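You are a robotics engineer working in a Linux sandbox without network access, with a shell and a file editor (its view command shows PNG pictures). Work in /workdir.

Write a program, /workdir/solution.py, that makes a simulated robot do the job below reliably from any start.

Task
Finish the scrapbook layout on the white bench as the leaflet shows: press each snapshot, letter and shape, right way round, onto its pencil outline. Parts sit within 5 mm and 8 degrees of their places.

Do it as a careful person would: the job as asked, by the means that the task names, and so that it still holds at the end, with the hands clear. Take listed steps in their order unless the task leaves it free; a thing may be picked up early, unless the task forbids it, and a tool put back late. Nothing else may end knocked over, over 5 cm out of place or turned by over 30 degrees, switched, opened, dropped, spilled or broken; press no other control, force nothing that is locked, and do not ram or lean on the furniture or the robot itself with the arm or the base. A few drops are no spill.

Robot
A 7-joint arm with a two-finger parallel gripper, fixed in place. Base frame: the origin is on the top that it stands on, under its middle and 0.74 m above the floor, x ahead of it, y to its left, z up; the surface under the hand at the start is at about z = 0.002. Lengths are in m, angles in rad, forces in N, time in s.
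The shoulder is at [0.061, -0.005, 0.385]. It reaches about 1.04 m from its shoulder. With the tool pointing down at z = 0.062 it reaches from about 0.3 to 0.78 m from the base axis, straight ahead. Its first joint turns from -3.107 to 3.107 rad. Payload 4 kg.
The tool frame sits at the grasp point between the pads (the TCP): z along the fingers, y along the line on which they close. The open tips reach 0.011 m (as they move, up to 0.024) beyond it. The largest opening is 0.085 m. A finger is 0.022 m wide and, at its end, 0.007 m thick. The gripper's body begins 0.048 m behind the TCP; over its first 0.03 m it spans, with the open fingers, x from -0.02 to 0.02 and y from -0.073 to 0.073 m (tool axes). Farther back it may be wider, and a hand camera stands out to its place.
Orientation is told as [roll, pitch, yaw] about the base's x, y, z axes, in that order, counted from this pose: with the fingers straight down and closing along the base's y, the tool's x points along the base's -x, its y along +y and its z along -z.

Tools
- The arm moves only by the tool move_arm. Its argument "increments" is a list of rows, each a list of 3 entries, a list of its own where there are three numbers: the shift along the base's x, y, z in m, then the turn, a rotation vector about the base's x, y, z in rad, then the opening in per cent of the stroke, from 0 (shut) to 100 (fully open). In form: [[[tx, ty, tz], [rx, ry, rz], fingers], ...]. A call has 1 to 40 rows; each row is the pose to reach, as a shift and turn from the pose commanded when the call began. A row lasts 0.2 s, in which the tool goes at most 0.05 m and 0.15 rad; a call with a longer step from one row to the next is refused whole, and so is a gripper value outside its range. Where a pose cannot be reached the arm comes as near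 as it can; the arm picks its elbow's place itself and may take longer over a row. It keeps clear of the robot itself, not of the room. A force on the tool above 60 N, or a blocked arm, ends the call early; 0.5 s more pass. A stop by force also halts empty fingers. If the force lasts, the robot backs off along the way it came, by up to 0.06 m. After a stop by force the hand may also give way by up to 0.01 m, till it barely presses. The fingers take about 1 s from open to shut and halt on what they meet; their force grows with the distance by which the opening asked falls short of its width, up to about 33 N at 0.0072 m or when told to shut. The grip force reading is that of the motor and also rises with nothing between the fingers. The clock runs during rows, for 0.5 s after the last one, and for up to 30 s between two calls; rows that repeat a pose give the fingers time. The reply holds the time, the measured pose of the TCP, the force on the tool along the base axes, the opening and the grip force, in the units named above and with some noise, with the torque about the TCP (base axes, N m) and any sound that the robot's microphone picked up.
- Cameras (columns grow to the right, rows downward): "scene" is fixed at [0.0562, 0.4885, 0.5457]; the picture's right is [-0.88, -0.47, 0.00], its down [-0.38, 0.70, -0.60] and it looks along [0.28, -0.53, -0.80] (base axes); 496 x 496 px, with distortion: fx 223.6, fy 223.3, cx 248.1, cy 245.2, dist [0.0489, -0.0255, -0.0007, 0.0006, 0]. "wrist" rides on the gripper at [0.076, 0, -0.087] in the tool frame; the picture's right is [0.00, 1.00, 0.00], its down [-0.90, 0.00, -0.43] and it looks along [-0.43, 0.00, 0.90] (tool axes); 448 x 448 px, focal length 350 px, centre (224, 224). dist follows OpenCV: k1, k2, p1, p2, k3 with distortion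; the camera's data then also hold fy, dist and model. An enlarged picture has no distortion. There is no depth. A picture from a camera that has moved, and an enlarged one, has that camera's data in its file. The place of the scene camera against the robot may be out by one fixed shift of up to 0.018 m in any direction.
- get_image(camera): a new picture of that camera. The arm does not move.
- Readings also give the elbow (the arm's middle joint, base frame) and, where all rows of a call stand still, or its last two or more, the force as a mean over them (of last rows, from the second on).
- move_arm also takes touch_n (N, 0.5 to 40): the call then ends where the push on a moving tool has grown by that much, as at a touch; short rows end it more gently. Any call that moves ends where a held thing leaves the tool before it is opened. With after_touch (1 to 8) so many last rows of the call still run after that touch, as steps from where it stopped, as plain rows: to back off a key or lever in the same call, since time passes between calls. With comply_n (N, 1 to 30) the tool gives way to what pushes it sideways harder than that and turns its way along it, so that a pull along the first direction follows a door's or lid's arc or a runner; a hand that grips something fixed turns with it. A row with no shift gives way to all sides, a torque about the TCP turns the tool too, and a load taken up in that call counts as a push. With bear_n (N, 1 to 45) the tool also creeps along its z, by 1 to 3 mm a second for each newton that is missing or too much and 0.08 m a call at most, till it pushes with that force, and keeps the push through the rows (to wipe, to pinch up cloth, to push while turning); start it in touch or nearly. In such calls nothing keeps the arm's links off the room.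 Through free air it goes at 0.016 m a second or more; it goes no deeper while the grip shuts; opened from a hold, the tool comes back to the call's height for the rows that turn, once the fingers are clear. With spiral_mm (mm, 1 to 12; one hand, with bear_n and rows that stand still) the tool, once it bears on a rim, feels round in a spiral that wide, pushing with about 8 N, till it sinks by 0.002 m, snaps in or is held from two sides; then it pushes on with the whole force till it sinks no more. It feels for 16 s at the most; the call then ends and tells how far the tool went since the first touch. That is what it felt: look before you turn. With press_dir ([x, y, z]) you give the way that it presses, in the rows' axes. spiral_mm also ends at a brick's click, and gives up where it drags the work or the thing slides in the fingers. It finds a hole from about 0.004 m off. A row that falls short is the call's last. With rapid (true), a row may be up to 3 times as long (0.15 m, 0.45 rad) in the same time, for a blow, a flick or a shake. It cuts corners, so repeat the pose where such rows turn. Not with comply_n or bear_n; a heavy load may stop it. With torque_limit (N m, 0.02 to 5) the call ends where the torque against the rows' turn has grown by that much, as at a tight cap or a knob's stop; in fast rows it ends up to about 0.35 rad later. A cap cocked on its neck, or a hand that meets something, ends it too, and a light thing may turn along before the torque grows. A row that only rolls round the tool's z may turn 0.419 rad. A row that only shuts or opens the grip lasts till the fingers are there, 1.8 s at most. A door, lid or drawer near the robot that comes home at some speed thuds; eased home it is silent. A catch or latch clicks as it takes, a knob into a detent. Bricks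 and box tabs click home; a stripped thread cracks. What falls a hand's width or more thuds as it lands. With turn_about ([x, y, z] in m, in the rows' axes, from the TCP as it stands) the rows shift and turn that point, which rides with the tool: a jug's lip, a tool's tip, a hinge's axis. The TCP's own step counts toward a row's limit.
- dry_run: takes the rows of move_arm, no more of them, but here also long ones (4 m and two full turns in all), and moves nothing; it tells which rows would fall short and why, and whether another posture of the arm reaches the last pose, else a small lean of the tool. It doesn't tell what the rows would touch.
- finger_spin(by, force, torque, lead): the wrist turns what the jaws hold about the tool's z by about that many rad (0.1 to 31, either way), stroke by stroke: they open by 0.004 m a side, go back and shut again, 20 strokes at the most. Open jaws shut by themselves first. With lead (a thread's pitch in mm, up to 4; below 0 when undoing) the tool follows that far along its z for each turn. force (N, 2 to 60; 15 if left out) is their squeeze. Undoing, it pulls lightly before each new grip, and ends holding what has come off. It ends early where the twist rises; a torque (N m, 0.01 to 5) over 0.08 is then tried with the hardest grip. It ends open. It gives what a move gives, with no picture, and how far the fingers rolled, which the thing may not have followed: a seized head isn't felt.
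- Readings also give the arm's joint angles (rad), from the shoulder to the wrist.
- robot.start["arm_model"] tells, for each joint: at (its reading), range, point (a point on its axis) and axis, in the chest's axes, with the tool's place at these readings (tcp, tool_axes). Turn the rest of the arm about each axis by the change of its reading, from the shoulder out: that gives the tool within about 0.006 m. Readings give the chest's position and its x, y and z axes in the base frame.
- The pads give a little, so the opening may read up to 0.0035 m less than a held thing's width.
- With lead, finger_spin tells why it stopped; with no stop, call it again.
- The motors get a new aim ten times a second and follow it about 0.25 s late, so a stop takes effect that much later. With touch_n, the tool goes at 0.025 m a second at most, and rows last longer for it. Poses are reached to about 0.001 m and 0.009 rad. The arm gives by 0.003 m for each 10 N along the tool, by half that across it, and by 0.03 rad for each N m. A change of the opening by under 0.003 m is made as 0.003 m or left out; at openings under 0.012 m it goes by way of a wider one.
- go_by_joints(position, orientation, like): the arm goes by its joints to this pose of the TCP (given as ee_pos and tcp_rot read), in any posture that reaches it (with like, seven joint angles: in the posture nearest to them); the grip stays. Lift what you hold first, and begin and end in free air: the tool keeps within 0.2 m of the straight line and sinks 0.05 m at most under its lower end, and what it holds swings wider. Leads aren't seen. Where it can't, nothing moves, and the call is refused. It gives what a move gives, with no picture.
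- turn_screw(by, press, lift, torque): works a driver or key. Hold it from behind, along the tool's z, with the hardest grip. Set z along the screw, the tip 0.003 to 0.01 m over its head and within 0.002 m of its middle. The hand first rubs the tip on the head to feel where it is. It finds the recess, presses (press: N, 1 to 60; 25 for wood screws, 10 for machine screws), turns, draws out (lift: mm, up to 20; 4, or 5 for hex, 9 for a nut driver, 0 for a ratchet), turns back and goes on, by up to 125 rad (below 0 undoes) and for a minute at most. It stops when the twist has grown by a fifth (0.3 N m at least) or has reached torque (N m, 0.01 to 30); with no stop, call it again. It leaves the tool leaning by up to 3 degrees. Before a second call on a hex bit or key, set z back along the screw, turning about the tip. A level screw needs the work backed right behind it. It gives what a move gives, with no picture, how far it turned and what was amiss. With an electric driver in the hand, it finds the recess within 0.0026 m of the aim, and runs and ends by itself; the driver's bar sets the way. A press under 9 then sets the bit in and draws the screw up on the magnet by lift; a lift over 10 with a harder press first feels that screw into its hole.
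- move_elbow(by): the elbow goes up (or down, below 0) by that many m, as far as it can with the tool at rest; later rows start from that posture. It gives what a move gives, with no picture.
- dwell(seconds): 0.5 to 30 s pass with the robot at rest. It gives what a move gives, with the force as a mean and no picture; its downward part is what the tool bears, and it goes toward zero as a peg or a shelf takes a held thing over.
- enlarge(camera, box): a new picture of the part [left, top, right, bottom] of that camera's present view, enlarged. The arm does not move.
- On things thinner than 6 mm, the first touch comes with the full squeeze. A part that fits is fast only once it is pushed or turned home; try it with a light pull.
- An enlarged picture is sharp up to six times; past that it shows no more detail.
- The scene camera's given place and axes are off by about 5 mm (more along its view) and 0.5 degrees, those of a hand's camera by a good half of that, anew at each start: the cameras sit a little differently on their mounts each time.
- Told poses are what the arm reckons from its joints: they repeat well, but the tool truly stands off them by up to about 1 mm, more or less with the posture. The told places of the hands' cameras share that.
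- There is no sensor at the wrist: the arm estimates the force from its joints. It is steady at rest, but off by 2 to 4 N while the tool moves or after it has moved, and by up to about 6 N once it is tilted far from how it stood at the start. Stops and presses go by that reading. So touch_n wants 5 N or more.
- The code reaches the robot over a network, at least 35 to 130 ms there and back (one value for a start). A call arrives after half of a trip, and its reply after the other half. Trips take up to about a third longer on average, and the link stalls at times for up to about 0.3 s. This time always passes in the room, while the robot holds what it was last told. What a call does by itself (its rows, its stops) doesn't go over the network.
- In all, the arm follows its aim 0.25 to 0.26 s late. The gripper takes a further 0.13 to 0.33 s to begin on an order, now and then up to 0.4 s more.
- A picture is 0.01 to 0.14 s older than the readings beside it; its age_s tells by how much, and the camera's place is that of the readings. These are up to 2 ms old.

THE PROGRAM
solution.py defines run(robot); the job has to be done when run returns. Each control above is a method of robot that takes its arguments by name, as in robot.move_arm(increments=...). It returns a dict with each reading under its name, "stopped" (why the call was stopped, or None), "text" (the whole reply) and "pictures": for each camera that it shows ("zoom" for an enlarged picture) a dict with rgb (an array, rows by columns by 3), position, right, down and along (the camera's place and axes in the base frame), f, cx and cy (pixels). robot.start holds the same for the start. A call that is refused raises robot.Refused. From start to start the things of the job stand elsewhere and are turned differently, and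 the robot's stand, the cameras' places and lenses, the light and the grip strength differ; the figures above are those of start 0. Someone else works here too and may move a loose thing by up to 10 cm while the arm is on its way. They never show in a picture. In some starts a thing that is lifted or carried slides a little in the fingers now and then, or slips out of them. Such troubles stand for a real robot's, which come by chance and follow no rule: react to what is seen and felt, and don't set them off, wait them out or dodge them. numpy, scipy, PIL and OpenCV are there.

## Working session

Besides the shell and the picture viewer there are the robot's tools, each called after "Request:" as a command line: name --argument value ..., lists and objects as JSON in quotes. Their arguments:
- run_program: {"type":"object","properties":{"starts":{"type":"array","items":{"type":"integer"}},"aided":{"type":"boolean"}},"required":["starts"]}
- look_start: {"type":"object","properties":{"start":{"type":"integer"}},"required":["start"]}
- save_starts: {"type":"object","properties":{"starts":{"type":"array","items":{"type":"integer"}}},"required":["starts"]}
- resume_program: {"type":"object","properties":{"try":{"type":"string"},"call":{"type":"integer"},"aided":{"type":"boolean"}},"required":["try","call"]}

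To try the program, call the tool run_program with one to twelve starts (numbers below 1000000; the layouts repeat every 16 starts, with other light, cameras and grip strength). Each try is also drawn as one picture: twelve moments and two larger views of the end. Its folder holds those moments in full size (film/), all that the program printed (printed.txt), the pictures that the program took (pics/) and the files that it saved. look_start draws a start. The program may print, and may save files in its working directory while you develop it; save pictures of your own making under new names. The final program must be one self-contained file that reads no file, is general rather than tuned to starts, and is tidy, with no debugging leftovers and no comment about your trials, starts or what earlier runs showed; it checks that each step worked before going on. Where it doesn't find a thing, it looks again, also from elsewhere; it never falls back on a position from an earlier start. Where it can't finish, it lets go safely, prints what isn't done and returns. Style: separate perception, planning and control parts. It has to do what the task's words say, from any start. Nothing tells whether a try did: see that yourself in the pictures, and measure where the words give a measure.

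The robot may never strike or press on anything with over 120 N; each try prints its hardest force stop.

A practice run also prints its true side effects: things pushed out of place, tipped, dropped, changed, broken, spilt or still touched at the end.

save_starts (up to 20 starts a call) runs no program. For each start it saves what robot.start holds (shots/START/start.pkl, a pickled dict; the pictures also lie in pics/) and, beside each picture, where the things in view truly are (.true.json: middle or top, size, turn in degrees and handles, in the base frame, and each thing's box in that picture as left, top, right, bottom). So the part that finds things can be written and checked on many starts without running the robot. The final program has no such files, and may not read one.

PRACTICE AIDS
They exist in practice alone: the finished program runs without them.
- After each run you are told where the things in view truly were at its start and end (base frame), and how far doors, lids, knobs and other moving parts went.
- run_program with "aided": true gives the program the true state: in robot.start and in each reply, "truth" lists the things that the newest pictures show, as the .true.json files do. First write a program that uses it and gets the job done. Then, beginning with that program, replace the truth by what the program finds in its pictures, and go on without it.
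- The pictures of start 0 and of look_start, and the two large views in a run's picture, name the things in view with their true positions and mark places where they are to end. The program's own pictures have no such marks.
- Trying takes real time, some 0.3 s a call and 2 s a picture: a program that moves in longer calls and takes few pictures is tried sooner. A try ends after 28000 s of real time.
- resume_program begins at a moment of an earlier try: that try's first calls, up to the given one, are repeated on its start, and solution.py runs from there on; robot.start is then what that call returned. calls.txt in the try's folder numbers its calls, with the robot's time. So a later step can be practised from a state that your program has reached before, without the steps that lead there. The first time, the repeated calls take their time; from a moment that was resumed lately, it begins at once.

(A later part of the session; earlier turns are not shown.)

```bash
cd /workdir && cat src/e_job.py && cat dev/log.py
```

```text
# ======================================================================================
# The job
# ======================================================================================

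GOOD = (2.5 * MM, 3 * MM, np.radians(4))        # a part that is off by more than this is laid again
ALLOWED = (4 * MM, 3 * MM, np.radians(6.5))     # the task's limits, less the doubt of the measurement
UNMOVED = (6 * MM, 3 * MM, np.radians(9))       # a part that is further than this from its last pose is looked for
ATTEMPTS = 8                                    # for each part
TOUCH_FORCE, PRESS_FORCE = 5.0, 8.0             # N
HANGING_ROOM = 0.05                             # under the fingertips, for a part that hangs from them
OVERVIEW = 0.38                                 # the camera's distance when it looks for things

# Points of the sheet's plane to look at: the mat on either side and the sheet, then all round.
STATIONS = [(-0.28, 0), (0.28, 0), (0, 0)] + list(itertools.product((-0.4, -0.2, 0, 0.2, 0.36), (-0.1, 0.1)))


class Job:
    def __init__(self, robot):
        self.arm = Arm(robot)
        self.cameras = Cameras(robot, self.arm)
        self.bench = Bench(self.arm.linkage, robot.start["pictures"]["scene"]["position"])
        self.sheet_height = None
        self.pressed = set()
        self.failed_holds = []
        self.tried_pushes = []

    def run(self):
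        """Work through the leaflet's steps, checking all that is laid after each."""
        self.retry("finding the sheet", self.find_sheet)
        self.retry("finding the parts", lambda: self.survey(PARTS))
        self.bench.note_blocks()
        due = []
        for step in STEPS:
            due += step
            for _ in range(3):
                for part in self.unfinished(due):
                    self.retry(f"laying the {part.name}", lambda: self.lay(part))
                self.retry("checking the sheet", lambda: self.review(due))
                if not self.unfinished(due):
                    break
            else:
                raise Setback("parts keep leaving their outlines")

    def retry(self, what, action):
        """Try a step until it works.  After meeting something unknown, or failing twice, look at all parts anew."""
        in_doubt = False
        for attempt in range(ATTEMPTS):
            try:
                if in_doubt and self.bench.poses:
                    self.survey(PARTS)
                return action()
            except Setback as setback:
                print(f"While {what}: {setback}")
                self.let_go()
                in_doubt = attempt > 0 or isinstance(setback, Obstacle)
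        raise Setback(f"{what} failed")

    def is_on_outline(self, part, limits):
        pose = self.bench.poses.get(part)
        return pose is not None and is_near(pose, self.bench.goal(part), limits)

    def unfinished(self, parts):
        return [part for part in parts if part not in self.pressed or not self.is_on_outline(part, ALLOWED)]

    # ---------------------------------------------------------------- moving about

    def travel(self, hand, opening=None):
        """Take the empty hand to a pose.  Long ways go by the joints, which keeps the arm's posture sound."""
        arm = self.arm
        if (abs(hand - arm.hand) > [0.08, 0.08, 0.3, 0.3, 0.25]).any():
            self.rise(SWING_HEIGHT)
            high = lifted(hand, self.shortfall(hand, SWING_HEIGHT))
            arm.swing(self.bench.swings(arm.posture, arm.hand, high))
        arm.follow(self.bench.route(arm.hand, hand), opening=opening)

    def look_at(self, point, distance, **unlike):
        """A picture of a point, from as near to the best place for it as the arm gets."""
        with contextlib.suppress(OutOfReach):
            self.travel(self.bench.viewpoint(point, distance, self.arm.hand, **unlike), STROKE)
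        return self.cameras.hand()

    def shortfall(self, hand, height):
        """How far a hand has to rise for its fingertips to be at a height over the bench."""
        return max(0.0, self.bench.floor(hand) + height - on_hand(hand, lowest_corner(0, hand[4]))[0, 2])

    def rise(self, height=CARRY_HEIGHT):
        """Bring the fingertips straight up, to pass over everything on the bench."""
        shortfall = self.shortfall(self.arm.hand, height)
        if shortfall > MM:
            self.arm.follow([lifted(self.arm.hand, shortfall)], step=0.012)

    def lower_until_touch(self, depth, force=TOUCH_FORCE):
        """Feel the way straight down by at most `depth`; how far the hand went, or None without a touch."""
        start = self.arm.hand
        return start[2] - self.arm.hand[2] if self.arm.feel_towards(lifted(start, -depth), force) else None

    def let_go(self):
        """Set down what the fingers still hold, and free the hand."""
        try:
            if self.arm.still_holds():
                self.lower_until_touch(self.arm.tip_height - self.bench.sheet[2] + 3 * MM)
                self.arm.set_fingers(self.arm.width + 2 * FINGER_GAP)
            self.rise()
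        except Setback as setback:
            print(f"While freeing the hand: {setback}")

    def shed(self):
        """Pinch until the fingers shut on nothing: a part that clings to one by its edge then falls off."""
        self.rise(HANGING_ROOM)
        for _ in range(3):
            self.arm.set_fingers(0)
            was_empty = self.arm.width < 2 * MM
            self.arm.set_fingers(STROKE / 2)
            if was_empty:
                return

    def withdraw(self):
        """End with the empty hand high over the sheet."""
        self.let_go()
        if self.bench.sheet is not None:
            try:
                self.travel(self.bench.viewpoint(self.bench.sheet, OVERVIEW, self.arm.hand), STROKE)
            except Setback as setback:
                print(f"While withdrawing: {setback}")

    # ---------------------------------------------------------------- looking

    def find_sheet(self):
        """Find the sheet, feel its height, and calibrate the hand camera on it: from afar, then from close by."""
        bench, cameras = self.bench, self.cameras
        bench.sheet = self.glimpse_sheet()
        overviews = [self.view_sheet()]
        overviews.append(self.view_sheet(other_yaw=self.arm.hand[3]))
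        if self.sheet_height is None:
            self.sheet_height = self.feel_sheet()
        views, poses = map(list, zip(*overviews))
        bench.sheet, cameras.mount, _ = calibrate(views, poses, self.sheet_height, cameras.mount)
        views.append(self.look_at(bench.sheet, 0.21))
        yaw = self.arm.hand[3]
        views += [self.look_at(to_base(bench.sheet, [u, 0]), 0.23, other_yaw=yaw) for u in (-0.09, 0.09)]
        sheet, mount, discord = calibrate(views, [bench.sheet] * len(views), self.sheet_height, cameras.mount)
        if discord > 0.55:
            raise Setback("the pictures of the sheet disagree")
        bench.sheet, cameras.mount = sheet, mount

    def view_sheet(self, **unlike):
        """An overview of the sheet, and its pose there."""
        view = self.look_at(self.bench.sheet, OVERVIEW, **unlike)
        pose = measure_sheet(view, self.bench.sheet, 0.08)
        if pose is None:
            raise Setback("the hand camera does not see the sheet")
        self.bench.sheet = pose
        return view, pose

    def glimpse_sheet(self):
        """The sheet's rough pose, from the scene camera or else from the hand camera high over the bench."""
        if self.bench.sheet is None:
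            score, pose = search(self.cameras.scene(), SHEET, np.array([0.3, 0, 0]), 0.55, 8 * MM, count=1)[0]
            if score > 0.6:
                return pose
        self.travel(lifted(self.arm.hand, max(0.0, 0.4 - self.arm.hand[2])))
        for bearing in (0.3, -0.2, 0.8):
            point = np.append(turned([0.34, 0], bearing), 0.0)
            pose = measure_sheet(self.look_at(point, 0.56), point, 0.25)
            if pose is not None:
                return pose
        raise Setback("the sheet is not to be seen")

    def feel_sheet(self):
        """The sheet's height: that at which the fingertips meet it in two places."""
        heights = []
        for place in itertools.product((0.044, -0.044), (0.05, 0.02)):
            point = to_base(self.bench.sheet, place)
            touch = self.bench.touch_pose(point, self.arm.hand)
            self.travel(lifted(touch, 0.035), opening=0)
            self.arm.set_fingers(0)
            if self.lower_until_touch(0.06) is not None:
                heights.append(point[2] + self.arm.hand[2] - touch[2])
            self.arm.follow([lifted(touch, 0.035)], step=0.012)
            for pair in itertools.combinations(heights, 2):
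                if np.ptp(pair) < 1.5 * MM:
                    return np.mean(pair)
        raise Setback("the fingertips do not meet the sheet")

    def survey(self, parts, hints=()):
        """Look for parts all over the bench, first at the points `hints`; those that were not found."""
        missing = list(parts)
        stations = [to_base(self.bench.sheet, station) for station in STATIONS]
        if hints:
            stations.sort(key=lambda station: np.linalg.norm(station[:2] - hints[0][:2]))
        for point in [*hints, *stations]:
            if missing:
                found = self.find_near(missing, np.append(point[:2], self.bench.sheet[2] + 0.01))
                missing = [part for part in missing if part not in found]
        return missing

    def find_near(self, parts, point):
        """Measure those of the parts that lie round a point, from two sides; the ones that were found."""
        first = self.look_at(point, OVERVIEW)
        rough = {part: self.pick_out(first, part, point) for part in parts}
        rough = {part: glimpse for part, glimpse in rough.items() if glimpse is not None}
        if not rough:
            return []
        middle = np.mean([pose[:3] for _, pose in rough.values()], axis=0)
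        second = self.look_at(middle, OVERVIEW, other_camera=first.position)
        found = []
        for part, (close, pose) in rough.items():
            again = self.magnify(second, part, level_pose(pose, pose[3]), 0.015, LOOSE)
            if again is not None and self.bench.note(part, triangulate(part, [(close, pose), again])):
                found.append(part)
        return found

    def pick_out(self, view, part, point):
        """Search an overview for a part, and confirm it in an enlarged picture."""
        yaw = self.bench.poses.get(part, self.bench.sheet)[3]
        for score, rough in search(view, part, point, 0.19, min(part.radius / 15, 2.5 * MM)):
            if score > 0.5 and self.bench.in_front_of_leaflet(rough):
                glimpse = self.magnify(view, part, level_pose(rough, yaw), 8 * MM, LOOSE)
                if glimpse is not None:
                    return glimpse
        return None

    def magnify(self, view, part, guess, span, free):
        """An enlarged view of a part and its pose there, or None if it is not near the guess."""
        close = self.cameras.enlarged(view, guess, 1.4 * part.radius + span)
        pose = measure_part(close, part, guess, span, free)
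        return None if pose is None else (close, pose)

    def locate(self, part, *hints):
        if self.survey([part], hints):
            self.bench.poses.pop(part, None)
            raise Setback(f"the {part.name} is not to be seen")

    def look_round(self, part, *hints):
        """Find a part again after a mishap, and measure the parts round it, which it may have shifted."""
        self.locate(part, *hints)
        near = self.bench.neighbours(part)
        if near:
            self.find_near(near, self.bench.poses[part][:3])

    def glance(self, part, guess, span):
        """A part's pose as seen from where the hand is, or None if it is not near the guess."""
        view = self.cameras.hand()
        register(view, self.bench.sheet, guess)
        return measure_part(view, part, guess, span, SLIDING)

    def is_unmoved(self, part):
        """Measure a part again from where the hand is; False if it is not about where it was."""
        last = self.bench.poses[part]
        pose = self.glance(part, last, 0.012)
        if pose is None or not is_near(pose, last, UNMOVED):
            return False
        self.bench.poses[part] = pose
        return True

    def review(self, parts):
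        """Look at the whole sheet from above, and again from two sides at any part that does not seem right."""
        bench, doubtful = self.bench, list(parts)
        view = self.look_at(bench.sheet, OVERVIEW)
        sheet = measure_sheet(view, bench.sheet, 0.02)
        if sheet is not None and is_near(sheet, bench.sheet, (3 * MM, 8 * MM, 0.015)):
            doubtful = [part for part in parts if not self.seems_to_lie_at(view, part, outline_pose(sheet, part))]
        else:
            self.find_sheet()
        for part in self.survey(doubtful, [bench.sheet]):
            bench.poses.pop(part, None)

    def seems_to_lie_at(self, view, part, goal):
        glimpse = self.magnify(view, part, goal, 8 * MM, SLIDING)
        return glimpse is not None and is_near(glimpse[1], goal, ALLOWED)

    # ---------------------------------------------------------------- handling

    def lay(self, part):
        """Bring a part onto its outline and press it there."""
        self.pressed.discard(part)
        if part not in self.bench.poses:
            self.locate(part)
        self.make_way(part)
        for limits in (GOOD, GOOD, ALLOWED):
            if not self.is_on_outline(part, limits):
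                self.move(part, self.bench.goal(part))
            if self.is_on_outline(part, limits):
                self.press(part)
            if self.is_on_outline(part, limits):
                self.pressed.add(part)
                return
        raise Setback("it does not stay on its outline")

    def make_way(self, part):
        """Clear a part's outline, and bring the part where one hold reaches both it and the outline."""
        bench = self.bench
        if self.is_on_outline(part, (0.015, 1.0, TURN)) and not bench.lies_flat(part, bench.poses[part]):
            self.put_aside(part)
            self.survey(PARTS, [bench.goal(part)])
        for other in bench.strays_at_outline(part):
            self.put_aside(other)
        if not self.is_on_outline(part, GOOD):
            self.free(part)
            if not bench.plans(part, bench.goal(part), self.arm.hand):
                self.put_aside(part)

    def put_aside(self, part):
        """Set a part down upright on a free spot of the mat."""
        self.pressed.discard(part)
        self.free(part)
        for spot in self.bench.free_spots(part)[:20]:
            if self.bench.plans(part, spot, self.arm.hand):
                return self.move(part, spot)
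        raise Setback(f"there is no way to put the {part.name} aside")

    def free(self, part):
        """If the fingers have no room beside a part, push it into the open."""
        for _ in range(4):
            if not self.bench.is_hemmed_in(part):
                return
            self.push(part)
        raise Setback(f"the {part.name} stays hemmed in")

    def push(self, part):
        """Push a part from its side with the shut fingertips, and look where it and its neighbours lie."""
        arm, pose = self.arm, self.bench.poses[part]
        push = self.bench.push(part, arm.hand, self.tried_pushes)
        if push is None:
            raise Setback(f"the fingers get at the {part.name} from no side")
        self.tried_pushes.append(push)
        self.travel(lifted(push.first, 0.03), opening=0)
        arm.set_fingers(0)
        self.lower_until_touch(0.03)
        shift = push.last - push.first
        if arm.hand[2] < push.first[2] + 2 * MM:
            arm.feel_towards(arm.hand + shift, TOUCH_FORCE + 3)
            arm.follow([arm.hand - 2 * MM * shift / np.linalg.norm(shift)])
        self.rise()
        self.look_round(part, pose[:2] + shift[:2] / 2)

    def move(self, part, goal):
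        """Take a part, set it down at a goal, and look where it lies."""
        plan = self.approach(part, goal)
        source = self.bench.poses[part]
        try:
            self.grasp(part, plan.hold)
            self.carry(part, plan.hold, ending(source, goal, plan))
        except Setback:
            self.failed_holds.append(plan.hold)
            hints = [self.arm.hand, source]
            if self.arm.still_holds():
                self.carry(part, plan.hold, source)
                hints.reverse()
            self.shed()
            self.look_round(part, *hints)
            raise
        self.step_back(part)

    def approach(self, part, goal):
        """Bring the open hand close over a part, in a hold that can be kept up to the goal; that plan."""
        bench = self.bench
        for _ in range(ATTEMPTS):
            expected = bench.poses[part]
            plans = bench.plans(part, goal, self.arm.hand, self.failed_holds)
            if not plans:
                raise Setback(f"the {part.name} lies where no hold reaches both it and its place")
            plan = plans[0]
            look = backed_off(gripping(part, expected, plan.hold), CLOSE_LOOK)
            opening = plan.hold.grip.width + 2 * FINGER_GAP
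            self.failed_holds.append(plan.hold)
            self.travel(look, opening)
            if not self.is_unmoved(part):
                self.locate(part, expected)
                if not is_near(bench.poses[part], expected, UNMOVED):
                    self.failed_holds.pop()
                    continue
                self.travel(look, opening)
            path = bench.whole_path(part, goal, plan)
            if bench.strain(path).max() < 4 * MM and self.arm.can_follow(path):
                self.failed_holds.pop()
                return plan
        raise Setback(f"no hold on the {part.name} can be reached")

    def grasp(self, part, hold):
        """Feel the way down on either side of a part, and close the fingers on it."""
        arm, hand = self.arm, gripping(part, self.bench.poses[part], hold)
        arm.follow([lifted(hand, 0.015 - min(hold.tip, 0))], step=0.02)
        for force in (TOUCH_FORCE + 2, TOUCH_FORCE):
            if not arm.feel_towards(hand, force) or arm.hand[2] < hand[2] + 2 * MM:
                self.close_on(part, hold.grip)
                return self.bench.felt.clear()
        self.bench.note_felt(part, hold.grip, arm.tip_height)
        raise Obstacle("the fingers met something beside it")

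    def close_on(self, part, grip):
        """Close the fingers on a part: anew if they jam on it, and further if they do not hold it steadily."""
        squeeze = part.squeeze
        for limit in (part.hardest_grip, part.hardest_grip, np.inf):
            self.arm.set_fingers(grip.width - squeeze)
            if not (self.arm.grip_settles() and self.arm.is_gripping):
                squeeze = part.squeeze + 3.5 * MM
            elif self.arm.grip_force < limit * squeeze / part.squeeze:
                return
            self.arm.set_fingers(grip.width + 2 * FINGER_GAP)
        raise Setback("the fingers get no steady hold on it")

    def carry(self, part, hold, goal):
        """Carry the held part low over to a goal, line it up by sight, and set it down by touch."""
        arm, bench = self.arm, self.bench
        source = bench.poses[part]
        up, over = (bench.carrying(part, end, hold) for end in (source, goal))
        self.move_holding([lifted(arm.hand, max(0.0, up[2] - arm.hand[2]))], 0.01)
        self.move_holding(bench.route(arm.hand, over), 0.025)
        drop = over[2] - gripping(part, goal, hold)[2]
        held = self.glance(squashed(part, hold.grip, arm.width), raised(goal, drop), 0.015)
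        if held is not None:
            over = aligned(arm.hand, part, held, goal)
        tips_under_foot = max(0.0, bench.floor(goal) - (goal[2] - part.thickness + hold.tip))
        self.set_down(lifted(over, tips_under_foot - drop), 4 * MM + part.radius * np.linalg.norm(source[4:]))
        arm.set_fingers(hold.grip.width + 2 * FINGER_GAP)
        bench.poses[part] = goal

    def move_holding(self, path, step):
        self.arm.follow(path, step)
        if not (self.arm.is_gripping or self.arm.still_holds()):
            raise Setback("it slipped out of the fingers")

    def set_down(self, down, leeway):
        """Lower the hand until the part or the fingertips touch, which is to be at most `leeway` over a pose."""
        arm = self.arm
        arm.follow([lifted(down, max(0.018, arm.hand[2] - down[2] - 0.008)), lifted(down, leeway + 6 * MM)], step=0.01)
        for force in (TOUCH_FORCE, TOUCH_FORCE + 3):
            self.lower_until_touch(arm.hand[2] - down[2] + 3 * MM, force)
            if arm.hand[2] < down[2] + leeway:
                return
        raise Obstacle("something lies under it")

    def step_back(self, part):
        """Lift the hand off a part and look at it."""
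        look = backed_off(self.arm.hand, CLOSE_LOOK)
        self.arm.follow([lifted(self.arm.hand, 0.015)], step=0.01)
        self.arm.follow([look], step=0.02, opening=part.grips[0].width + 2 * FINGER_GAP)
        if not self.is_unmoved(part):
            self.shed()
            self.look_round(part, self.bench.poses[part])

    def press(self, part):
        """Press the middle of a part down with the shut fingertips."""
        arm = self.arm
        touch = self.bench.touch_pose(self.bench.poses[part], arm.hand)
        self.travel(lifted(touch, 0.025), opening=0)
        arm.follow([lifted(touch, 0.008)], step=0.01)
        arm.set_fingers(0)
        idle = arm.upward_force
        self.lower_until_touch(0.012)
        for _ in range(5):
            arm.follow([lifted(arm.hand, -1.5 * MM)])
            if arm.upward_force - idle > PRESS_FORCE:
                arm.stay()
                if arm.hand[2] > touch[2] + 3 * MM:
                    self.locate(part, touch)
                else:
                    self.step_back(part)
                return
        raise Setback("the fingertips do not bear on it")


def run(robot):
    job = Job(robot)
    try:
        job.run()
    except (Setback, robot.Refused) as trouble:
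        print(f"Giving up: {trouble}")
    job.withdraw()
    left = ", ".join(part.name for part in job.unfinished(PARTS))
    print(f"Not done: {left}" if left else "All parts are pressed onto their outlines.")


# ---- development logging ----
import pickle, time, traceback
np.set_printoptions(precision=4, suppress=True, linewidth=220)
_TRUTH = {}
import builtins
_LOG = open('log.txt', 'w')
_CUR = [None]
def print(*a):
    builtins.print(*a, file=_LOG, flush=True)
    if not str(a[0]).startswith(('  ', '>')): builtins.print(*a)
class _Spy:
    def __init__(s, robot):
        s._r = robot; s.start = robot.start; s.Refused = robot.Refused; s.n = 0; s.last = None; s.store = []
    def __getattr__(s, name):
        f = getattr(s._r, name)
        def call(**kw):
            s.n += 1
            try: r = f(**kw)
            except s.Refused as e:
                print(f'  REFUSED #{s.n} {name} {kw if name == "go_by_joints" else ""} {e}'); raise
            t = r.get('truth'); tr = ''
            if t:
                for x in (t if isinstance(t, list) else t['things']):
                    o = _TRUTH.get(x['name'])
                    if o and np.linalg.norm(np.subtract(o['centre'], x['centre'])) > 0.0025 and (_CUR[0] is None or _true(_CUR[0]) is not o):
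                        print('  TRUTH moved', x['name'], o['centre'], o['yaw'], '->', x['centre'], x['yaw'], x['tilt'])
                    _TRUTH[x['name']] = x
            if name in ('move_arm', 'go_by_joints'):
                s.last = {k: r[k] for k in ('ee_pos', 'tcp_rot', 'gripper_width')}
                extra = [x for x in r['text'].split('\n') if not x.startswith(('t:','ee_pos','tcp_rot','ft_force','torque','gripper_w','grasp_f','joint','elbow','chest','stopped in row','mean force'))]
                print(f"  #{s.n} t{r['t']} " + (f"n{len(kw['increments'])}{'T' if 'touch_n' in kw else ''}" if name == 'move_arm' else 'J%.2f' % abs(np.subtract(kw['like'], r['joint angles'])).max()), r['ee_pos'], r['tcp_rot'], 'F', r['ft_force'], 'w', r['gripper_width'], r['grasp_force'], 'q', np.round(r['joint angles'], 2).tolist(), 'el', round(r['elbow'][2], 2), (r['stopped'] or '')[:70], extra or '', 'T' if t else '')
            elif name == 'dwell':
                print(f"  #{s.n} t{r['t']} D", r['ee_pos'], r['tcp_rot'], 'F', r['ft_force'], 'w', r['gripper_width'], r['grasp_force'], (r['stopped'] or '')[:70])
            elif name == 'dry_run':
                if 'every row is in reach' not in r['text']: print(f'  #{s.n} dry', len(kw['increments']), r['text'][:400])
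            else:
                s.store.append((s.n, name, {c: {k: v for k, v in p.items() if k != 'rgb'} for c, p in r['pictures'].items()}, s.last)); print(f'  #{s.n} pic {name}'); cv2.imwrite(f'p{s.n:04d}.png', list(r['pictures'].values())[0]['rgb'][..., ::-1])
            return r
        return call
def _true(part):
    n = part.name.lower()
    key = 'foam sticker ' + n[-1] if n.startswith('letter') else n.split()[0] + ' framed' if 'snapshot' in n else 'foam ' + n
    for k, t in _TRUTH.items():
        if k.endswith(key) or k.startswith(key): return t
_bs = best_sighting
def _err(part, pose):
    t = _true(part)
    if not t: return ''
    return 'err ' + str(np.round([1e3*(pose[0]-t['centre'][0]), 1e3*(pose[1]-t['centre'][1]), 1e3*(pose[2]-t['foot_top_z'][1]), np.degrees(wrapped(pose[3]-np.radians(t['yaw'])))], 1)) + f" tilt {t['tilt']}"
def best_sighting(view, part, guess, span, free):
    s = _bs(view, part, guess, span, free)
    print(f'    sight{len(free)} {part.name} {s.pose} like {s.likeness:.2f} share {s.edge_share:.2f} dguess', np.round((s.pose-guess)[:4]*[1e3,1e3,1e3,57.3],1), _err(part, s.pose))
    return s
_tri = triangulate
def triangulate(part, glimpses):
    p = _tri(part, glimpses); print(f'    triang {part.name} {p} tiltdeg {np.degrees(np.linalg.norm(p[4:])):.1f}', _err(part, p)); return p
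_reg = register
def register(view, sheet, point):
    p = view.position.copy(); _reg(view, sheet, point); print('    register', np.round(1e3 * (view.position - p)[:2], 1), 'at', np.round(1e3 * to_local(sheet, point)))
_cal = calibrate
def calibrate(*a):
    r = _cal(*a); print('    calibrate', a[1][0][:4], a[1][1][:4], '->', r[0], 'mount', np.round(r[1], 6).tolist(), r[2]); return r
def _wrap(name):
    f = getattr(Job, name)
    def g(self, *a, **k):
        if name in ('approach',): _CUR[0] = None
        if name in ('grasp',): _CUR[0] = a[0]
        print('>', name, *[getattr(x, 'name', None) or (f'grip {np.degrees(x.grip.angle):.0f} twist {x.twist:.2f} lean {x.lean} tip {x.tip*1e3:.1f}' if isinstance(x, Hold) else '') for x in a])
        return f(self, *a, **k)
    setattr(Job, name, g)
for _n in ('find_sheet', 'survey', 'review', 'lay', 'put_aside', 'push', 'approach', 'grasp', 'carry', 'press', 'let_go', 'withdraw'): _wrap(_n)
_run = run
def run(robot):
    spy = _Spy(robot); t = time.time()
    try: _run(spy)
    except Exception: print(traceback.format_exc())
    sh = _TRUTH.get('pencil marked layout sheet')
    if sh:
        ts = level_pose(sh['centre'], np.radians(sh['yaw']))
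        print('FINAL', ' '.join(f"{p.name.split()[-1 if p in LETTERS else 0]}:{1e3*np.linalg.norm(to_local(ts, _true(p)['centre'])-p.place):.1f}/{np.degrees(wrapped(np.radians(_true(p)['yaw'])-ts[3], TURN/p.symmetry)):.0f}" for p in PARTS if _true(p)))
    print('real', round(time.time() - t), 'cpu', round(time.process_time()), 'calls', spy.n)
    pickle.dump(spy.store, open('store.pkl', 'wb'))
```

```bash
cd /workdir && cat src/d_control.py && cat src/c_planning.py
```

```text
# ======================================================================================
# Control
# ======================================================================================

class Arm:
    """Moves the hand along paths and works the fingers.  `hand` is the pose that was last commanded."""

    ROW_TURN = 0.11
    ROWS_PER_CALL = 24          # so that no call turns by half a turn

    def __init__(self, robot):
        self.robot = robot
        self.reading = robot.start
        self.linkage = Linkage(robot.start)
        self.opening = STROKE
        self.hand, self.roll = self.measured()

    def measured(self):
        """The hand's pose, its yaw counted as the last joint is wound, and its stray roll."""
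        roll, lean, yaw = self.reading["tcp_rot"]
        hand = np.array([*self.reading["ee_pos"], yaw, lean])
        hand[3] += TURN * np.round((self.posture[6] - wrist_roll(hand, self.linkage.shoulder)) / TURN)
        return hand, roll

    @property
    def posture(self):
        return np.array(self.reading["joint angles"])

    @property
    def upward_force(self):
        return self.reading["ft_force"][2]

    @property
    def width(self):
        return self.reading["gripper_width"]

    @property
    def grip_force(self):
        return self.reading["grasp_force"]

    @property
    def tip_height(self):
        return on_hand(self.hand, lowest_corner(self.width, self.hand[4]))[0, 2]

    @property
    def is_gripping(self):
        return self.grip_force > 0.7 and self.width > 0.015

    def _rows(self, hands):
        now = Rotation.from_euler("ZYX", [*self.hand[3:], self.roll])
        return [[(hand[:3] - self.hand[:3]).tolist(),
                 (Rotation.from_euler("ZY", hand[3:]) * now.inv()).as_rotvec().tolist(),
                 100 * self.opening / STROKE] for hand in hands]

    def _spaced(self, path, step):
        """Poses along a path from the present one, a row apart."""
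        path = np.vstack([self.hand, path])
        legs = np.diff(path, axis=0)
        lengths = np.maximum(np.linalg.norm(legs[:, :3], axis=1) / step,
                             np.linalg.norm(legs[:, 3:], axis=1) / self.ROW_TURN)
        marks = np.append(0, np.cumsum(lengths + 1e-9))
        stops = np.linspace(0, marks[-1], int(np.ceil(marks[-1])) + 1)[1:]
        return np.column_stack([np.interp(stops, marks, column) for column in path.T])

    def _send(self, hands, **options):
        """Run one call; the setback that ended it early, if any."""
        try:
            self.reading = self.robot.move_arm(increments=self._rows(hands), **options)
        except self.robot.Refused as refusal:
            raise Setback(f"a move was refused: {refusal}") from refusal
        measured, roll = self.measured()
        error = measured - hands[-1]
        error[3] = wrapped(error[3])
        trouble = None
        if self.reading["stopped"]:
            trouble = Setback(self.reading["stopped"])
        elif np.linalg.norm(error[:3]) > 6 * MM or abs(error[3:]).max() > 0.05:
            trouble = OutOfReach("the arm fell short of its pose")
        trust = 1.0 if trouble else 0.3
        self.hand, self.roll = hands[-1] + trust * error, trust * roll
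        return trouble

    def follow(self, path, step=0.035, opening=None):
        """Move along a path of hand poses, and settle at its end."""
        self.opening = self.opening if opening is None else min(opening, STROKE)
        hands = self._spaced(path, step)
        hands = np.vstack([hands, hands[-1]])
        for chunk in np.array_split(hands, np.ceil(len(hands) / self.ROWS_PER_CALL)):
            trouble = self._send(chunk)
            if trouble:
                raise trouble

    def swing(self, postures):
        """Go by the joints through postures, as far as the robot takes them."""
        places, rotations = self.linkage.tool(np.array(postures))
        turns = (rotations * Rotation.from_euler("Y", np.pi)).as_euler("xyz")
        for posture, place, turn in zip(postures, places, turns):
            try:
                self.reading = self.robot.go_by_joints(position=place.tolist(), orientation=turn.tolist(),
                                                       like=posture.tolist())
            except self.robot.Refused:
                return
            self.hand, self.roll = self.measured()
            if self.reading["stopped"]:
                raise Setback(self.reading["stopped"])

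    def feel_towards(self, hand, force):
        """Move slowly toward a pose; True if a touch of this force ended the move."""
        return bool(self._send(self._spaced([hand], 3 * MM), touch_n=force))

    def stay(self, rows=3):
        self._send(np.tile(self.hand, (rows, 1)))

    def set_fingers(self, opening):
        """Open or close the fingers, and wait until they stand still."""
        self.opening = float(np.clip(opening, 0, STROKE))
        for _ in range(3):
            self.stay()
            if abs(self.width - self.opening) < 2.5 * MM or (self.is_gripping and self.width > self.opening):
                return

    def grip_settles(self):
        """Wait for the opening and the force of the grip to be steady; whether they came to be."""
        for _ in range(5):
            width, force = self.width, self.grip_force
            self.stay()
            is_steady = abs(self.width - width) < 0.9 * MM and abs(self.grip_force - force) < 0.6 + 0.3 * force
            if is_steady and not self.reading["stopped"]:
                return True
        return False

    def still_holds(self):
        self.grip_settles()
        return self.is_gripping

    def can_follow(self, path):
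        """Whether the arm reaches every pose of a path; nothing moves."""
        hands = self._spaced(path, 0.04)
        hands = hands[np.unique(np.linspace(0, len(hands) - 1, 40).round().astype(int))]
        try:
            return "every row is in reach" in self.robot.dry_run(increments=self._rows(hands))["text"]
        except self.robot.Refused:
            return False


class Cameras:
    """Takes pictures.  The hand camera's place is reckoned from the TCP, so that it agrees with the fingers."""

    def __init__(self, robot, arm):
        self.robot, self.arm = robot, arm
        picture = robot.start["pictures"]["wrist"]
        lever = camera_axes(picture).T @ (picture["position"] - np.array(robot.start["ee_pos"]))
        self.mount = np.append(lever, np.zeros(3))

    def scene(self):
        picture = self.robot.get_image(camera="scene")["pictures"]["scene"]
        return View(picture, picture["position"])

    def hand(self):
        picture = self.robot.get_image(camera="wrist")["pictures"]["wrist"]
        return View(picture, self.arm.reading["ee_pos"], self.mount)

    def enlarged(self, view, point, radius):
        """A new, enlarged picture of a point in the hand camera's present view."""
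        size = min(view.rgb.shape[:2])
        half = int(np.clip(radius / view.pixel_size(point), size / 12, size / 2))
        column, row = np.clip(view.project(point[:3]), half, size - half).astype(int).tolist()
        reply = self.robot.enlarge(camera="wrist", box=[column - half, row - half, column + half, row + half])
        return View(reply["pictures"]["zoom"], view.anchor, self.mount)


# ======================================================================================
# Planning
# ======================================================================================

STROKE = 0.085                                  # the gripper's largest opening
FINGER_WIDTH, FINGER_THICKNESS = 22 * MM, 8 * MM
FINGER_GAP = 6 * MM                             # between an open finger and the part
BLOCK_HEIGHT = 8 * MM                           # of the small blocks on which the parts are set out
CARRY_HEIGHT = 26 * MM                          # of a carried part's foot, and of the fingertips, over the sheet
SWING_HEIGHT = 40 * MM                          # of the fingertips over the sheet, where the arm goes by its joints
ELBOW_ROOM = 0.095                              # between the elbow's centre and a wall, with its swivel
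CLOSE_LOOK = 0.055                              # how far the hand backs off from a part to see it
HELD_DOUBT = 2 * MM                             # by how much a part's place may be misread between the fingers
ASTRAY = (8 * MM, 3 * MM, np.radians(15))       # a part that is further off its outline is in the way of others
PUSH_LENGTHS = (0.015, 0.025, 0.04, 0.055, 0.07, 0.09)
LEANS = (0.0, 0.1, 0.2, 0.3, 0.4, 0.5, 0.6, 0.7, 0.8, -0.1, -0.2, -0.3)

# In the tool frame: the camera, a line of sight clear of the fingers, the wrist's centre, and balls round the hand.
CAMERA, SIGHT, WRIST = np.array([0.076, 0, -0.087]), np.array([-0.32, 0, 0.947]), np.array([0, 0, -0.31])
HAND_BALLS = np.array([[0, side * 0.03, 0.01, 0.016] for side in (-1, 1)]
                      + [[0, side * 0.048, depth, 0.02] for side in (-1, 1) for depth in (-0.045, -0.075)]
                      + [[0.082, side * 0.033, -0.098, 0.022] for side in (-1, 0, 1)]
                      + [[0, 0, depth, 0.048] for depth in (-0.11, -0.17, -0.24, -0.31)])

# A way to hold a part: the hand's yaw is the part's plus `twist`, and the fingertips are `tip` over its foot.
Hold = namedtuple("Hold", "grip twist lean tip")
# A way to move a part: the hold, and the whole turns that the hand adds on the way.
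Plan = namedtuple("Plan", "hold extra_turn")
# A push from the side: where the shut fingertips come down, and the hand's first and last pose.
Push = namedtuple("Push", "point first last")


def lifted(hand, height):
    return hand + np.array([0, 0, height, 0, 0])


def on_hand(hands, points):
    """Points of the tool frame in the base frame; an array (hands..., points, 3)."""
    x, y, z, yaw, lean = np.moveaxis(np.asarray(hands)[..., None], -2, 0)
    a, b, c = (np.atleast_2d(points) * [-1, 1, -1]).T
    ahead, up = a * np.cos(lean) + c * np.sin(lean), c * np.cos(lean) - a * np.sin(lean)
    return np.stack([x + ahead * np.cos(yaw) - b * np.sin(yaw), y + ahead * np.sin(yaw) + b * np.cos(yaw), z + up], -1)


def hand_with(tool_point, point, yaw, lean):
    """The hand's pose that puts a point of the tool frame on a point of the base frame."""
    return np.append(point[:3] - on_hand(np.array([0, 0, 0, yaw, lean]), tool_point)[0], [yaw, lean])


def backed_off(hand, distance):
    return np.append(on_hand(hand, [0, 0, -distance])[0], hand[3:])


def lowest_corner(opening, lean):
    """The fingertips' lowest point in the tool frame.  They swing forward on their links as they shut."""
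    link, hinge = 0.0572, 0.006
    swing = np.sqrt(link ** 2 - (opening / 2 - hinge) ** 2) - np.sqrt(link ** 2 - (STROKE / 2 - hinge) ** 2)
    return np.array([-np.sign(lean) * FINGER_WIDTH / 2, 0, 0.0113 + swing])


def reaching(point, yaw, lean, opening, height):
    """The hand's pose whose fingertips reach down to a point, with their pads centred on it a little higher up."""
    slant = max(abs(lean), 0.01)
    behind = height * np.tan(slant)             # how far a pad reaches from its lowest corner, at that height
    ahead = min(height / np.tan(slant), FINGER_WIDTH / np.cos(slant) - behind)
    corner = point + np.append(turned([np.sign(lean) * (ahead - behind) / 2, 0], yaw), 0)
    return hand_with(lowest_corner(opening, lean), corner, yaw, lean)


def gripping(part, pose, hold):
    """The hand's pose that holds a part at a pose."""
    tips = to_base(raised(pose, hold.tip - part.thickness), hold.grip.centre)
    return reaching(tips, pose[3] + hold.twist, hold.lean, hold.grip.width, 3 * MM - hold.tip)


def poking(point, yaw, lean):
    """The hand's pose whose shut fingertips just touch a point."""
    return hand_with(lowest_corner(0, lean), point, yaw, lean)


def aligned(hand, part, held, goal):
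    """The hand's pose that brings a held part over its goal, at the same height, as far as its offset is certain.

    Roundish parts do not show their turn while they are squeezed.
    """
    shift = goal[:2] - held[:2]
    shift *= 1 - HELD_DOUBT / max(np.linalg.norm(shift), HELD_DOUBT)
    turn = wrapped(goal[3] - held[3]) if part.symmetry == 1 else 0.0
    return np.concatenate([held[:2] + shift + turned(hand[:2] - held[:2], turn), hand[2:] + [0, turn, 0]])


def is_near(pose, goal, limits):
    """Whether a flat thing is within limits of a goal: sideways, in height (0.02 m from its middle), and in turn."""
    error = pose - goal
    height = abs(error[2]) + 0.02 * np.linalg.norm(error[4:])
    return np.less([np.linalg.norm(error[:2]), height, abs(wrapped(error[3]))], limits).all()


def outline_pose(sheet, part):
    """The pose of a part that lies on its outline."""
    return level_pose(to_base(raised(sheet, part.thickness), part.place), sheet[3])


def ending(pose, goal, plan):
    """The goal, with its yaw counted on from the part's present one as the plan turns it."""
    return level_pose(goal, pose[3] + wrapped(goal[3] - pose[3]) + plan.extra_turn)


def wrist_roll(hands, shoulder):
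    """Roughly the angle of the arm's last joint."""
    x, y, _ = np.moveaxis(on_hand(hands, WRIST)[..., 0, :] - shoulder, -1, 0)
    return hands[..., 3] + np.pi - np.arctan2(y, x)


def lean_cost(lean):
    """Upright fingers work best, and those that lean toward the camera hide what they hold."""
    return np.maximum(lean, -3 * lean)


def slope_under(pose, grip):
    """The difference in height between the two places where the fingers meet a part."""
    return grip.width * abs(axes_of(pose)[2, :2] @ turned([1, 0], grip.angle))


def best_tip(pose, grip, lean):
    """The fingertips' height over a part's foot.  Upright, they let it touch down first; leaning, they need depth."""
    return 0.5 * MM - 3.5 * MM * abs(lean) - slope_under(pose, grip) / 2


def filled(ring):
    """Points on the border of an area about the origin, and within it."""
    return border_points([ring, 0.6 * ring, 0.2 * ring], 3 * MM)[0]


def finger_room(pose, grip, level, obstacles):
    """How far the open fingers stay from the obstacles (points x, y, top) that rise above a level."""
    along, across = abs(turned(to_local(pose, obstacles[obstacles[:, 2] > level]) - grip.centre, -grip.angle)).T
    half = (FINGER_GAP + FINGER_THICKNESS) / 2
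    return np.maximum(abs(along - grip.width / 2 - half) - half, across - FINGER_WIDTH / 2).min(initial=1.0)


class Linkage:
    """The arm's joints, from the model that the robot gives of itself."""

    def __init__(self, start):
        model, chest = start["arm_model"], np.array(start["chest position"])
        self.at, self.limits = np.array(model["at"]), np.array(model["range"]).T
        self.points, self.axes = chest + model["point"], np.array(model["axis"])
        self.tcp, self.tool_axes = chest + model["tcp"], np.transpose(model["tool_axes"])
        self.shoulder = self.points[1]
        self.upper_arm, self.forearm = np.linalg.norm(np.diff(self.points[[1, 3, 5]], axis=0), axis=1)
< truncated lines 325-401 >
...            return on_top
        return pose

    def note(self, part, pose):
        """Record a part's pose, unless no part can lie like that; whether it was recorded."""
        if not -4 * MM < pose[2] - self.on_floor(part, pose)[2] < 25 * MM:
            return False
        self.poses[part] = self.settled(part, pose)
        return True

    def note_blocks(self):
        """Parts that lie high at first rest on small blocks, which stay behind."""
        for part, pose in self.poses.items():
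            if not self.lies_flat(part, pose):
                top = raised(self.on_floor(part, pose), BLOCK_HEIGHT - part.thickness)
                self.blocks.append(to_base(top, filled(box(-0.5, -0.5, 0.5, 0.5) * part.block)))
                self.poses[part] = self.settled(part, pose)

    def note_felt(self, part, grip, height):
        """Something unseen stands up to a height under one of the open fingers."""
        aside = turned([grip.width / 2 + FINGER_GAP, 0], grip.angle)
        fingers = to_base(self.poses[part], grip.centre + [aside, -aside])
        self.felt += [np.append(finger[:2], height) for finger in fingers]

    def obstacles(self, but):
        """Points (x, y, top) on everything on the bench but one part."""
        bracket = border_points([box(153, 125, 159, 159)], 3 * MM)[0]
        brackets = np.vstack([leg * [u, v] for leg in (bracket, bracket[:, ::-1]) for u in (-1, 1) for v in (-1, 1)])
        parts = [to_base(pose, filled(part.rim)) for part, pose in self.poses.items() if part is not but]
        return np.vstack([to_base(raised(self.sheet, 5 * MM), brackets), *self.blocks, *self.felt, *parts])

    def neighbours(self, part):
        """The other parts that a part may touch."""
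        return [other for other, pose in self.poses.items() if other is not part
                and np.linalg.norm((pose - self.poses[part])[:2]) < part.radius + other.radius + 0.01]

    def strays_at_outline(self, part):
        """The parts that are off their own outlines and lie on this part's, or too near it for the fingers."""
        zone = (hull(part.rim, 15) / MM).astype(np.float32)

        def is_in_zone(other):
            rim = to_local(self.goal(part), to_base(self.poses[other], hull(other.rim, 0.5))) / MM
            return cv2.intersectConvexConvex(zone, rim.astype(np.float32))[0] > 0
        return [other for other, pose in self.poses.items()
                if other is not part and not is_near(pose, self.goal(other), ASTRAY) and is_in_zone(other)]

    def intrusion(self, centres):
        """By how much (m) the arm enters the things around the bench, with the hand's balls at these centres."""
        x, y, z = np.moveaxis(centres, -1, 0)
        depths = [np.minimum.reduce([0.13 - x, y + 0.12, 0.24 - y, 0.10 - z]),          # the robot's stand
                  0.06 - np.hypot(x + 0.07, y - 0.18),                                  # and its mast
                  0.05 - np.linalg.norm(centres - self.scene_camera, axis=-1)]
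        elbow_depth = 0.0
        if self.sheet is not None:
            (u, v), height = np.moveaxis(to_local(self.sheet, centres), -1, 0), z - self.sheet[2]
            leaflet = np.minimum.reduce([0.89 * (v - 0.16) - 0.45 * height, 0.28 - height, 0.32 - abs(u)])
            depths += [leaflet, self.depth_in_walls(centres)]
            elbow_depth = self.depth_in_walls(self.linkage.elbow(centres[..., -1, :])) + ELBOW_ROOM
        return np.maximum((depths + HAND_BALLS[:, 3]).max(axis=-1), 0).sum(axis=0) + np.maximum(elbow_depth, 0)

    def depth_in_walls(self, points):
        """The bench stands in a corner, with one wall to the right of the sheet and one behind the leaflet."""
        return (to_local(self.sheet, points) - [0.53, 0.37]).max(axis=-1)

    def strain(self, hands):
        """By how much (m) hand poses break the arm's limits or enter the things around; 0 if they are fine."""
        span = np.linalg.norm(on_hand(hands, WRIST)[..., 0, :] - self.shoulder, axis=-1)
        breaches = [0.252 - span, span - 0.70, 0.1 * (abs(wrist_roll(hands, self.shoulder)) - 3.0)]
        return np.maximum(breaches, 0).sum(axis=0) + self.intrusion(on_hand(hands, HAND_BALLS[:, :3]))

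    def effort(self, hands, now):
        """A cost for hand poses: breaches, a wound-up wrist, and the turn from the present pose."""
        wound = np.maximum(abs(wrist_roll(hands, self.shoulder)) - 1.8, 0)
        return 1000 * self.strain(hands) + 0.6 * wound ** 2 + 0.06 * abs(hands[..., 3] - now[3])

    def route(self, start, end):
        """Hand poses from one to another: a straight line, bowed outward or upward where it has to be."""
        share = np.linspace(0, 1, 31)[:, None]
        line = start + share * (end - start)
        outward = on_hand(line[len(line) // 2], WRIST)[0, :2] - self.shoulder[:2]
        bows = np.array([[*(out * outward / np.linalg.norm(outward)), up, 0, 0]
                         for out in 0.02 * np.arange(-6, 13) for up in (0, 0.02, 0.04, 0.08, 0.12, 0.2)])
        paths = line + np.sin(np.pi * share) * bows[:, None]
        costs = 1000 * self.strain(paths).mean(axis=1) + np.linalg.norm(bows * [1, 1, 3, 0, 0], axis=1)
        return paths[costs.argmin()]

    def swing_strain(self, first, last):
        """The strain on a straight way in joint space: it is to keep clear, high, and near the straight line."""
        places, rotations = self.linkage.tool(np.linspace(first, last, 40))
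        centres = places[:, None] + HAND_BALLS[:, :3] @ rotations.as_matrix().transpose(0, 2, 1)
        breaches = [self.floor(places[0]) + 0.8 * SWING_HEIGHT - (centres[..., 2] - HAND_BALLS[:, 3]).min(axis=1),
                    min(places[0, 2], places[-1, 2]) - 0.04 - places[:, 2],
                    np.linalg.norm(places - np.linspace(places[0], places[-1], 40), axis=1) - 0.17]
        return (np.maximum(breaches, 0).sum(axis=0) + self.intrusion(centres)).max()

    def swings(self, posture, start, end):
        """Postures that take the empty hand from one pose to another, by way of high places where need be."""
        last = self.linkage.posture(end)
        if self.swing_strain(posture, last) == 0:
            return [last]
        hub = np.array([0.4, 0.1, 0.3]) if self.sheet is None else raised(self.sheet, 0.2)[:3]
        stops = [self.linkage.posture(hand) for hand in (lifted(start, 0.07), np.append(hub, [start[3], 0]),
                                                         np.append(hub, [end[3], 0]), lifted(end, 0.07))]

        def cost(way):
            legs = list(zip([posture] + way, way))
            return sum(1000 * self.swing_strain(*leg) + abs(leg[1] - leg[0]).max() + 0.3 for leg in legs)
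        return min((list(by) + [last] for count in range(5) for by in itertools.combinations(stops, count)), key=cost)

    def viewpoint(self, point, distance, now, other_yaw=None, other_camera=None):
        """A hand pose that sees a point steeply from a distance; if asked, unlike in its yaw or its camera's place."""
        hands = np.array([hand_with(CAMERA + distance * SIGHT, point, yaw, lean)
                          for yaw in np.arange(-9, 3, 0.2) for lean in LEANS])
        costs = self.effort(hands, now) + 2 * (hands[:, 4] - 0.3) ** 2
        if other_yaw is not None:
            costs += 5 * np.maximum(2.2 - abs(wrapped(hands[:, 3] - other_yaw)), 0)
        if other_camera is not None:
            baselines = np.linalg.norm((on_hand(hands, CAMERA)[:, 0] - other_camera)[:, :2], axis=1)
            costs += 50 * np.maximum(0.17 - baselines, 0)
        return hands[costs.argmin()]

    def touch_pose(self, point, now):
        """A hand pose that touches a point with the shut fingertips, leaning as little as may be."""
        hands = np.array([poking(point, yaw, lean) for yaw in now[3] + np.arange(-30, 31) / 5 for lean in LEANS])
        costs = self.effort(hands, now) + 1000 * self.strain(lifted(hands, 0.025))
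        return hands[np.argmin(costs + lean_cost(hands[:, 4]) + 0.5 * abs(hands[:, 3] - now[3]))]

    def carrying(self, part, pose, hold):
        """The hand's pose that holds a part over a pose, at the height for carrying."""
        level = max(self.sheet[2] + CARRY_HEIGHT + part.thickness - min(hold.tip, 0), pose[2] + 0.012)
        return gripping(part, raised(pose, level - pose[2]), hold)

    def tip_and_room(self, part, pose, grip, obstacles):
        """How low the fingertips can take a part at a pose, and the room that they then have (3 mm is ample)."""
        foot = to_base(pose, grip.centre)[2] - part.thickness
        tips = np.linspace(best_tip(pose, grip, max(LEANS)), 2 * MM, 6)
        tips = np.maximum(tips, self.floor(pose) + 0.4 * MM - foot)
        rooms = [min(finger_room(pose, grip, foot + tip - MM, obstacles), 3 * MM) for tip in tips]
        return tips[np.argmax(rooms)], max(rooms)

    def room(self, part, pose, obstacles):
        return max(self.tip_and_room(part, pose, grip, obstacles)[1] for grip in part.grips)

    def is_hemmed_in(self, part):
        return self.room(part, self.poses[part], self.obstacles(but=part)) < 0

    def cost_of_sliding(self, part, shift, obstacles):
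        """A slide is to be short, not uphill, to run into nothing, and to end on the mat with room for the fingers."""
        pose = self.poses[part]
        covered = np.array([(abs(to_local(pose, obstacles - share * shift)) < part.rim.max(axis=0)).all(axis=1)
                            for share in np.linspace(0, 1, 12)])
        end = pose + np.append(shift, np.zeros(3))
        end = end if covered[-1].any() else self.on_floor(part, end)
        front = part.radius * shift / np.linalg.norm(shift)
        climb = max(0.0, self.floor(end[:3] + front) - self.floor(pose[:3] + front), -front @ axes_of(pose)[:, 2] * 3)
        off_mat = np.maximum(abs(to_local(self.sheet, end)) - [0.37, 0.125], 0).sum()
        run_over = ((covered.any(axis=0) & ~covered[0]) | covered[-1]).sum()
        return (30 * np.linalg.norm(shift) + 0.2 * run_over
                + (climb + 0.2 * off_mat - self.room(part, end, obstacles)) / MM)

    def push_lanes(self, part):
        """Ways to push a part along its axes or the sheet's: a cost, and the shut fingertips' first and last place."""
        pose, obstacles, run_up = self.poses[part], self.obstacles(but=part), FINGER_THICKNESS + 4 * MM
        askew = wrapped(self.sheet[3] - pose[3], TURN / 4)
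        angles = np.add.outer([0, askew] if abs(askew) > 0.15 else [0], TURN / 4 * np.arange(4)).ravel()
        for angle, aside, length in itertools.product(angles, (0, -0.01, 0.01), PUSH_LENGTHS):
            edge = to_base(pose, turned([turned(part.rim, -angle)[:, 0].min(), aside], angle))
            ahead = np.append(turned([1, 0], pose[3] + angle), 0)
            ends = edge + np.outer([-run_up, length - FINGER_THICKNESS], ahead)
            along, across = turned((obstacles - edge)[:, :2], -pose[3] - angle).T
            in_lane = (abs(across) < FINGER_WIDTH / 2 + MM) & (along > -run_up - FINGER_THICKNESS) & (along < length)
            floor = max(self.floor(end) for end in ends)
            ends[:, 2] = level = obstacles[in_lane, 2].max(initial=floor) + MM
            if level < edge[2] - 2 * MM:
                cost = self.cost_of_sliding(part, length * ahead, obstacles)
                yield cost + 50 * abs(aside) + 300 * (level - floor), ends

    def push(self, part, now, tried):
        """The push that best brings a part into the open and is unlike those tried, or None."""
        lanes = [(cost + sum(4 for push in tried if np.linalg.norm(push.point - ends[0]) < 7 * MM), ends)
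                 for cost, ends in self.push_lanes(part)]
        options = []
        for cost, ends in sorted(lanes, key=lambda lane: lane[0])[:12]:
            bearing = np.arctan2(*(ends[1] - ends[0])[1::-1])
            for yaw, lean in itertools.product(bearing + np.pi * np.arange(-3.5, 2), LEANS):
                hands = np.array([reaching(end, yaw, lean, 0, 3 * MM) for end in ends])
                if self.strain(np.vstack([hands, lifted(hands, 0.025)])).max() < 2 * MM:
                    options.append((cost + lean_cost(lean) + self.effort(hands, now).max(), Push(ends[0], *hands)))
        return min(options, key=lambda option: option[0], default=(0, None))[1]

    def plans(self, part, goal, now, failed=()):
        """The ways to move a part to a goal that the arm can reach and the fingers have room for, best first."""
        pose, obstacles, ranked = self.poses[part], self.obstacles(but=part), []
        for grip in part.grips:
            tip, room = self.tip_and_room(part, pose, grip, obstacles)
            room = min(room, self.tip_and_room(part, goal, grip, obstacles)[1])
            if room < -MM:
                continue
            drawback = grip.penalty + 1.5 - room / (2 * MM) + slope_under(pose, grip) / (8 * MM)
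            twists = wrapped(pose[3] + grip.angle - np.pi / 2) - pose[3] + np.pi * np.arange(-3, 2)
            for twist, lean, extra_turn in itertools.product(twists, LEANS, (0, -TURN, TURN)):
                plan = Plan(Hold(grip, twist, lean, max(tip, best_tip(pose, grip, lean))), extra_turn)
                hands = [hand for end in (pose, ending(pose, goal, plan))
                         for hand in (gripping(part, end, plan.hold), self.carrying(part, end, plan.hold))]
                hands = np.array(hands + [backed_off(hands[0], CLOSE_LOOK)])
                if self.strain(hands).max() < 2 * MM:
                    cost = drawback + lean_cost(lean) + self.effort(hands, now).max()
                    cost += sum(0.2 + 0.5 * (hold.lean == lean) for hold in failed
                                if hold.grip is grip and abs(hold.twist - twist) < 0.1)
                    ranked.append((cost + 0.2 * abs(extra_turn), plan))
        return [plan for _, plan in sorted(ranked, key=lambda entry: entry[0])]

    def whole_path(self, part, goal, plan):
        """The hand's way from taking a part to setting it down."""
        ends = self.poses[part], ending(self.poses[part], goal, plan)
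        low = [gripping(part, end, plan.hold) for end in ends]
        return np.vstack([low[0], self.route(*[self.carrying(part, end, plan.hold) for end in ends]), low[1]])

    def free_spots(self, part):
        """Upright poses for a part on the mat beside the sheet, clear of everything, the nearest first."""
        obstacles = self.obstacles(but=part)
        spots = [level_pose(to_base(raised(self.sheet, part.thickness - MM), [side * u, v]), self.sheet[3])
                 for side in (-1, 1) for u in np.arange(0.20, 0.37, 0.02) for v in np.arange(-0.12, 0.11, 0.02)]
        room = [np.linalg.norm(obstacles[:, :2] - spot[:2], axis=1).min() - part.radius for spot in spots]
        ranked = sorted(zip(room, spots), key=lambda entry: np.linalg.norm((entry[1] - self.poses[part])[:2])
                        - 30 * min(entry[0], 12 * MM))
        return [spot for space, spot in ranked if space > 0]
```

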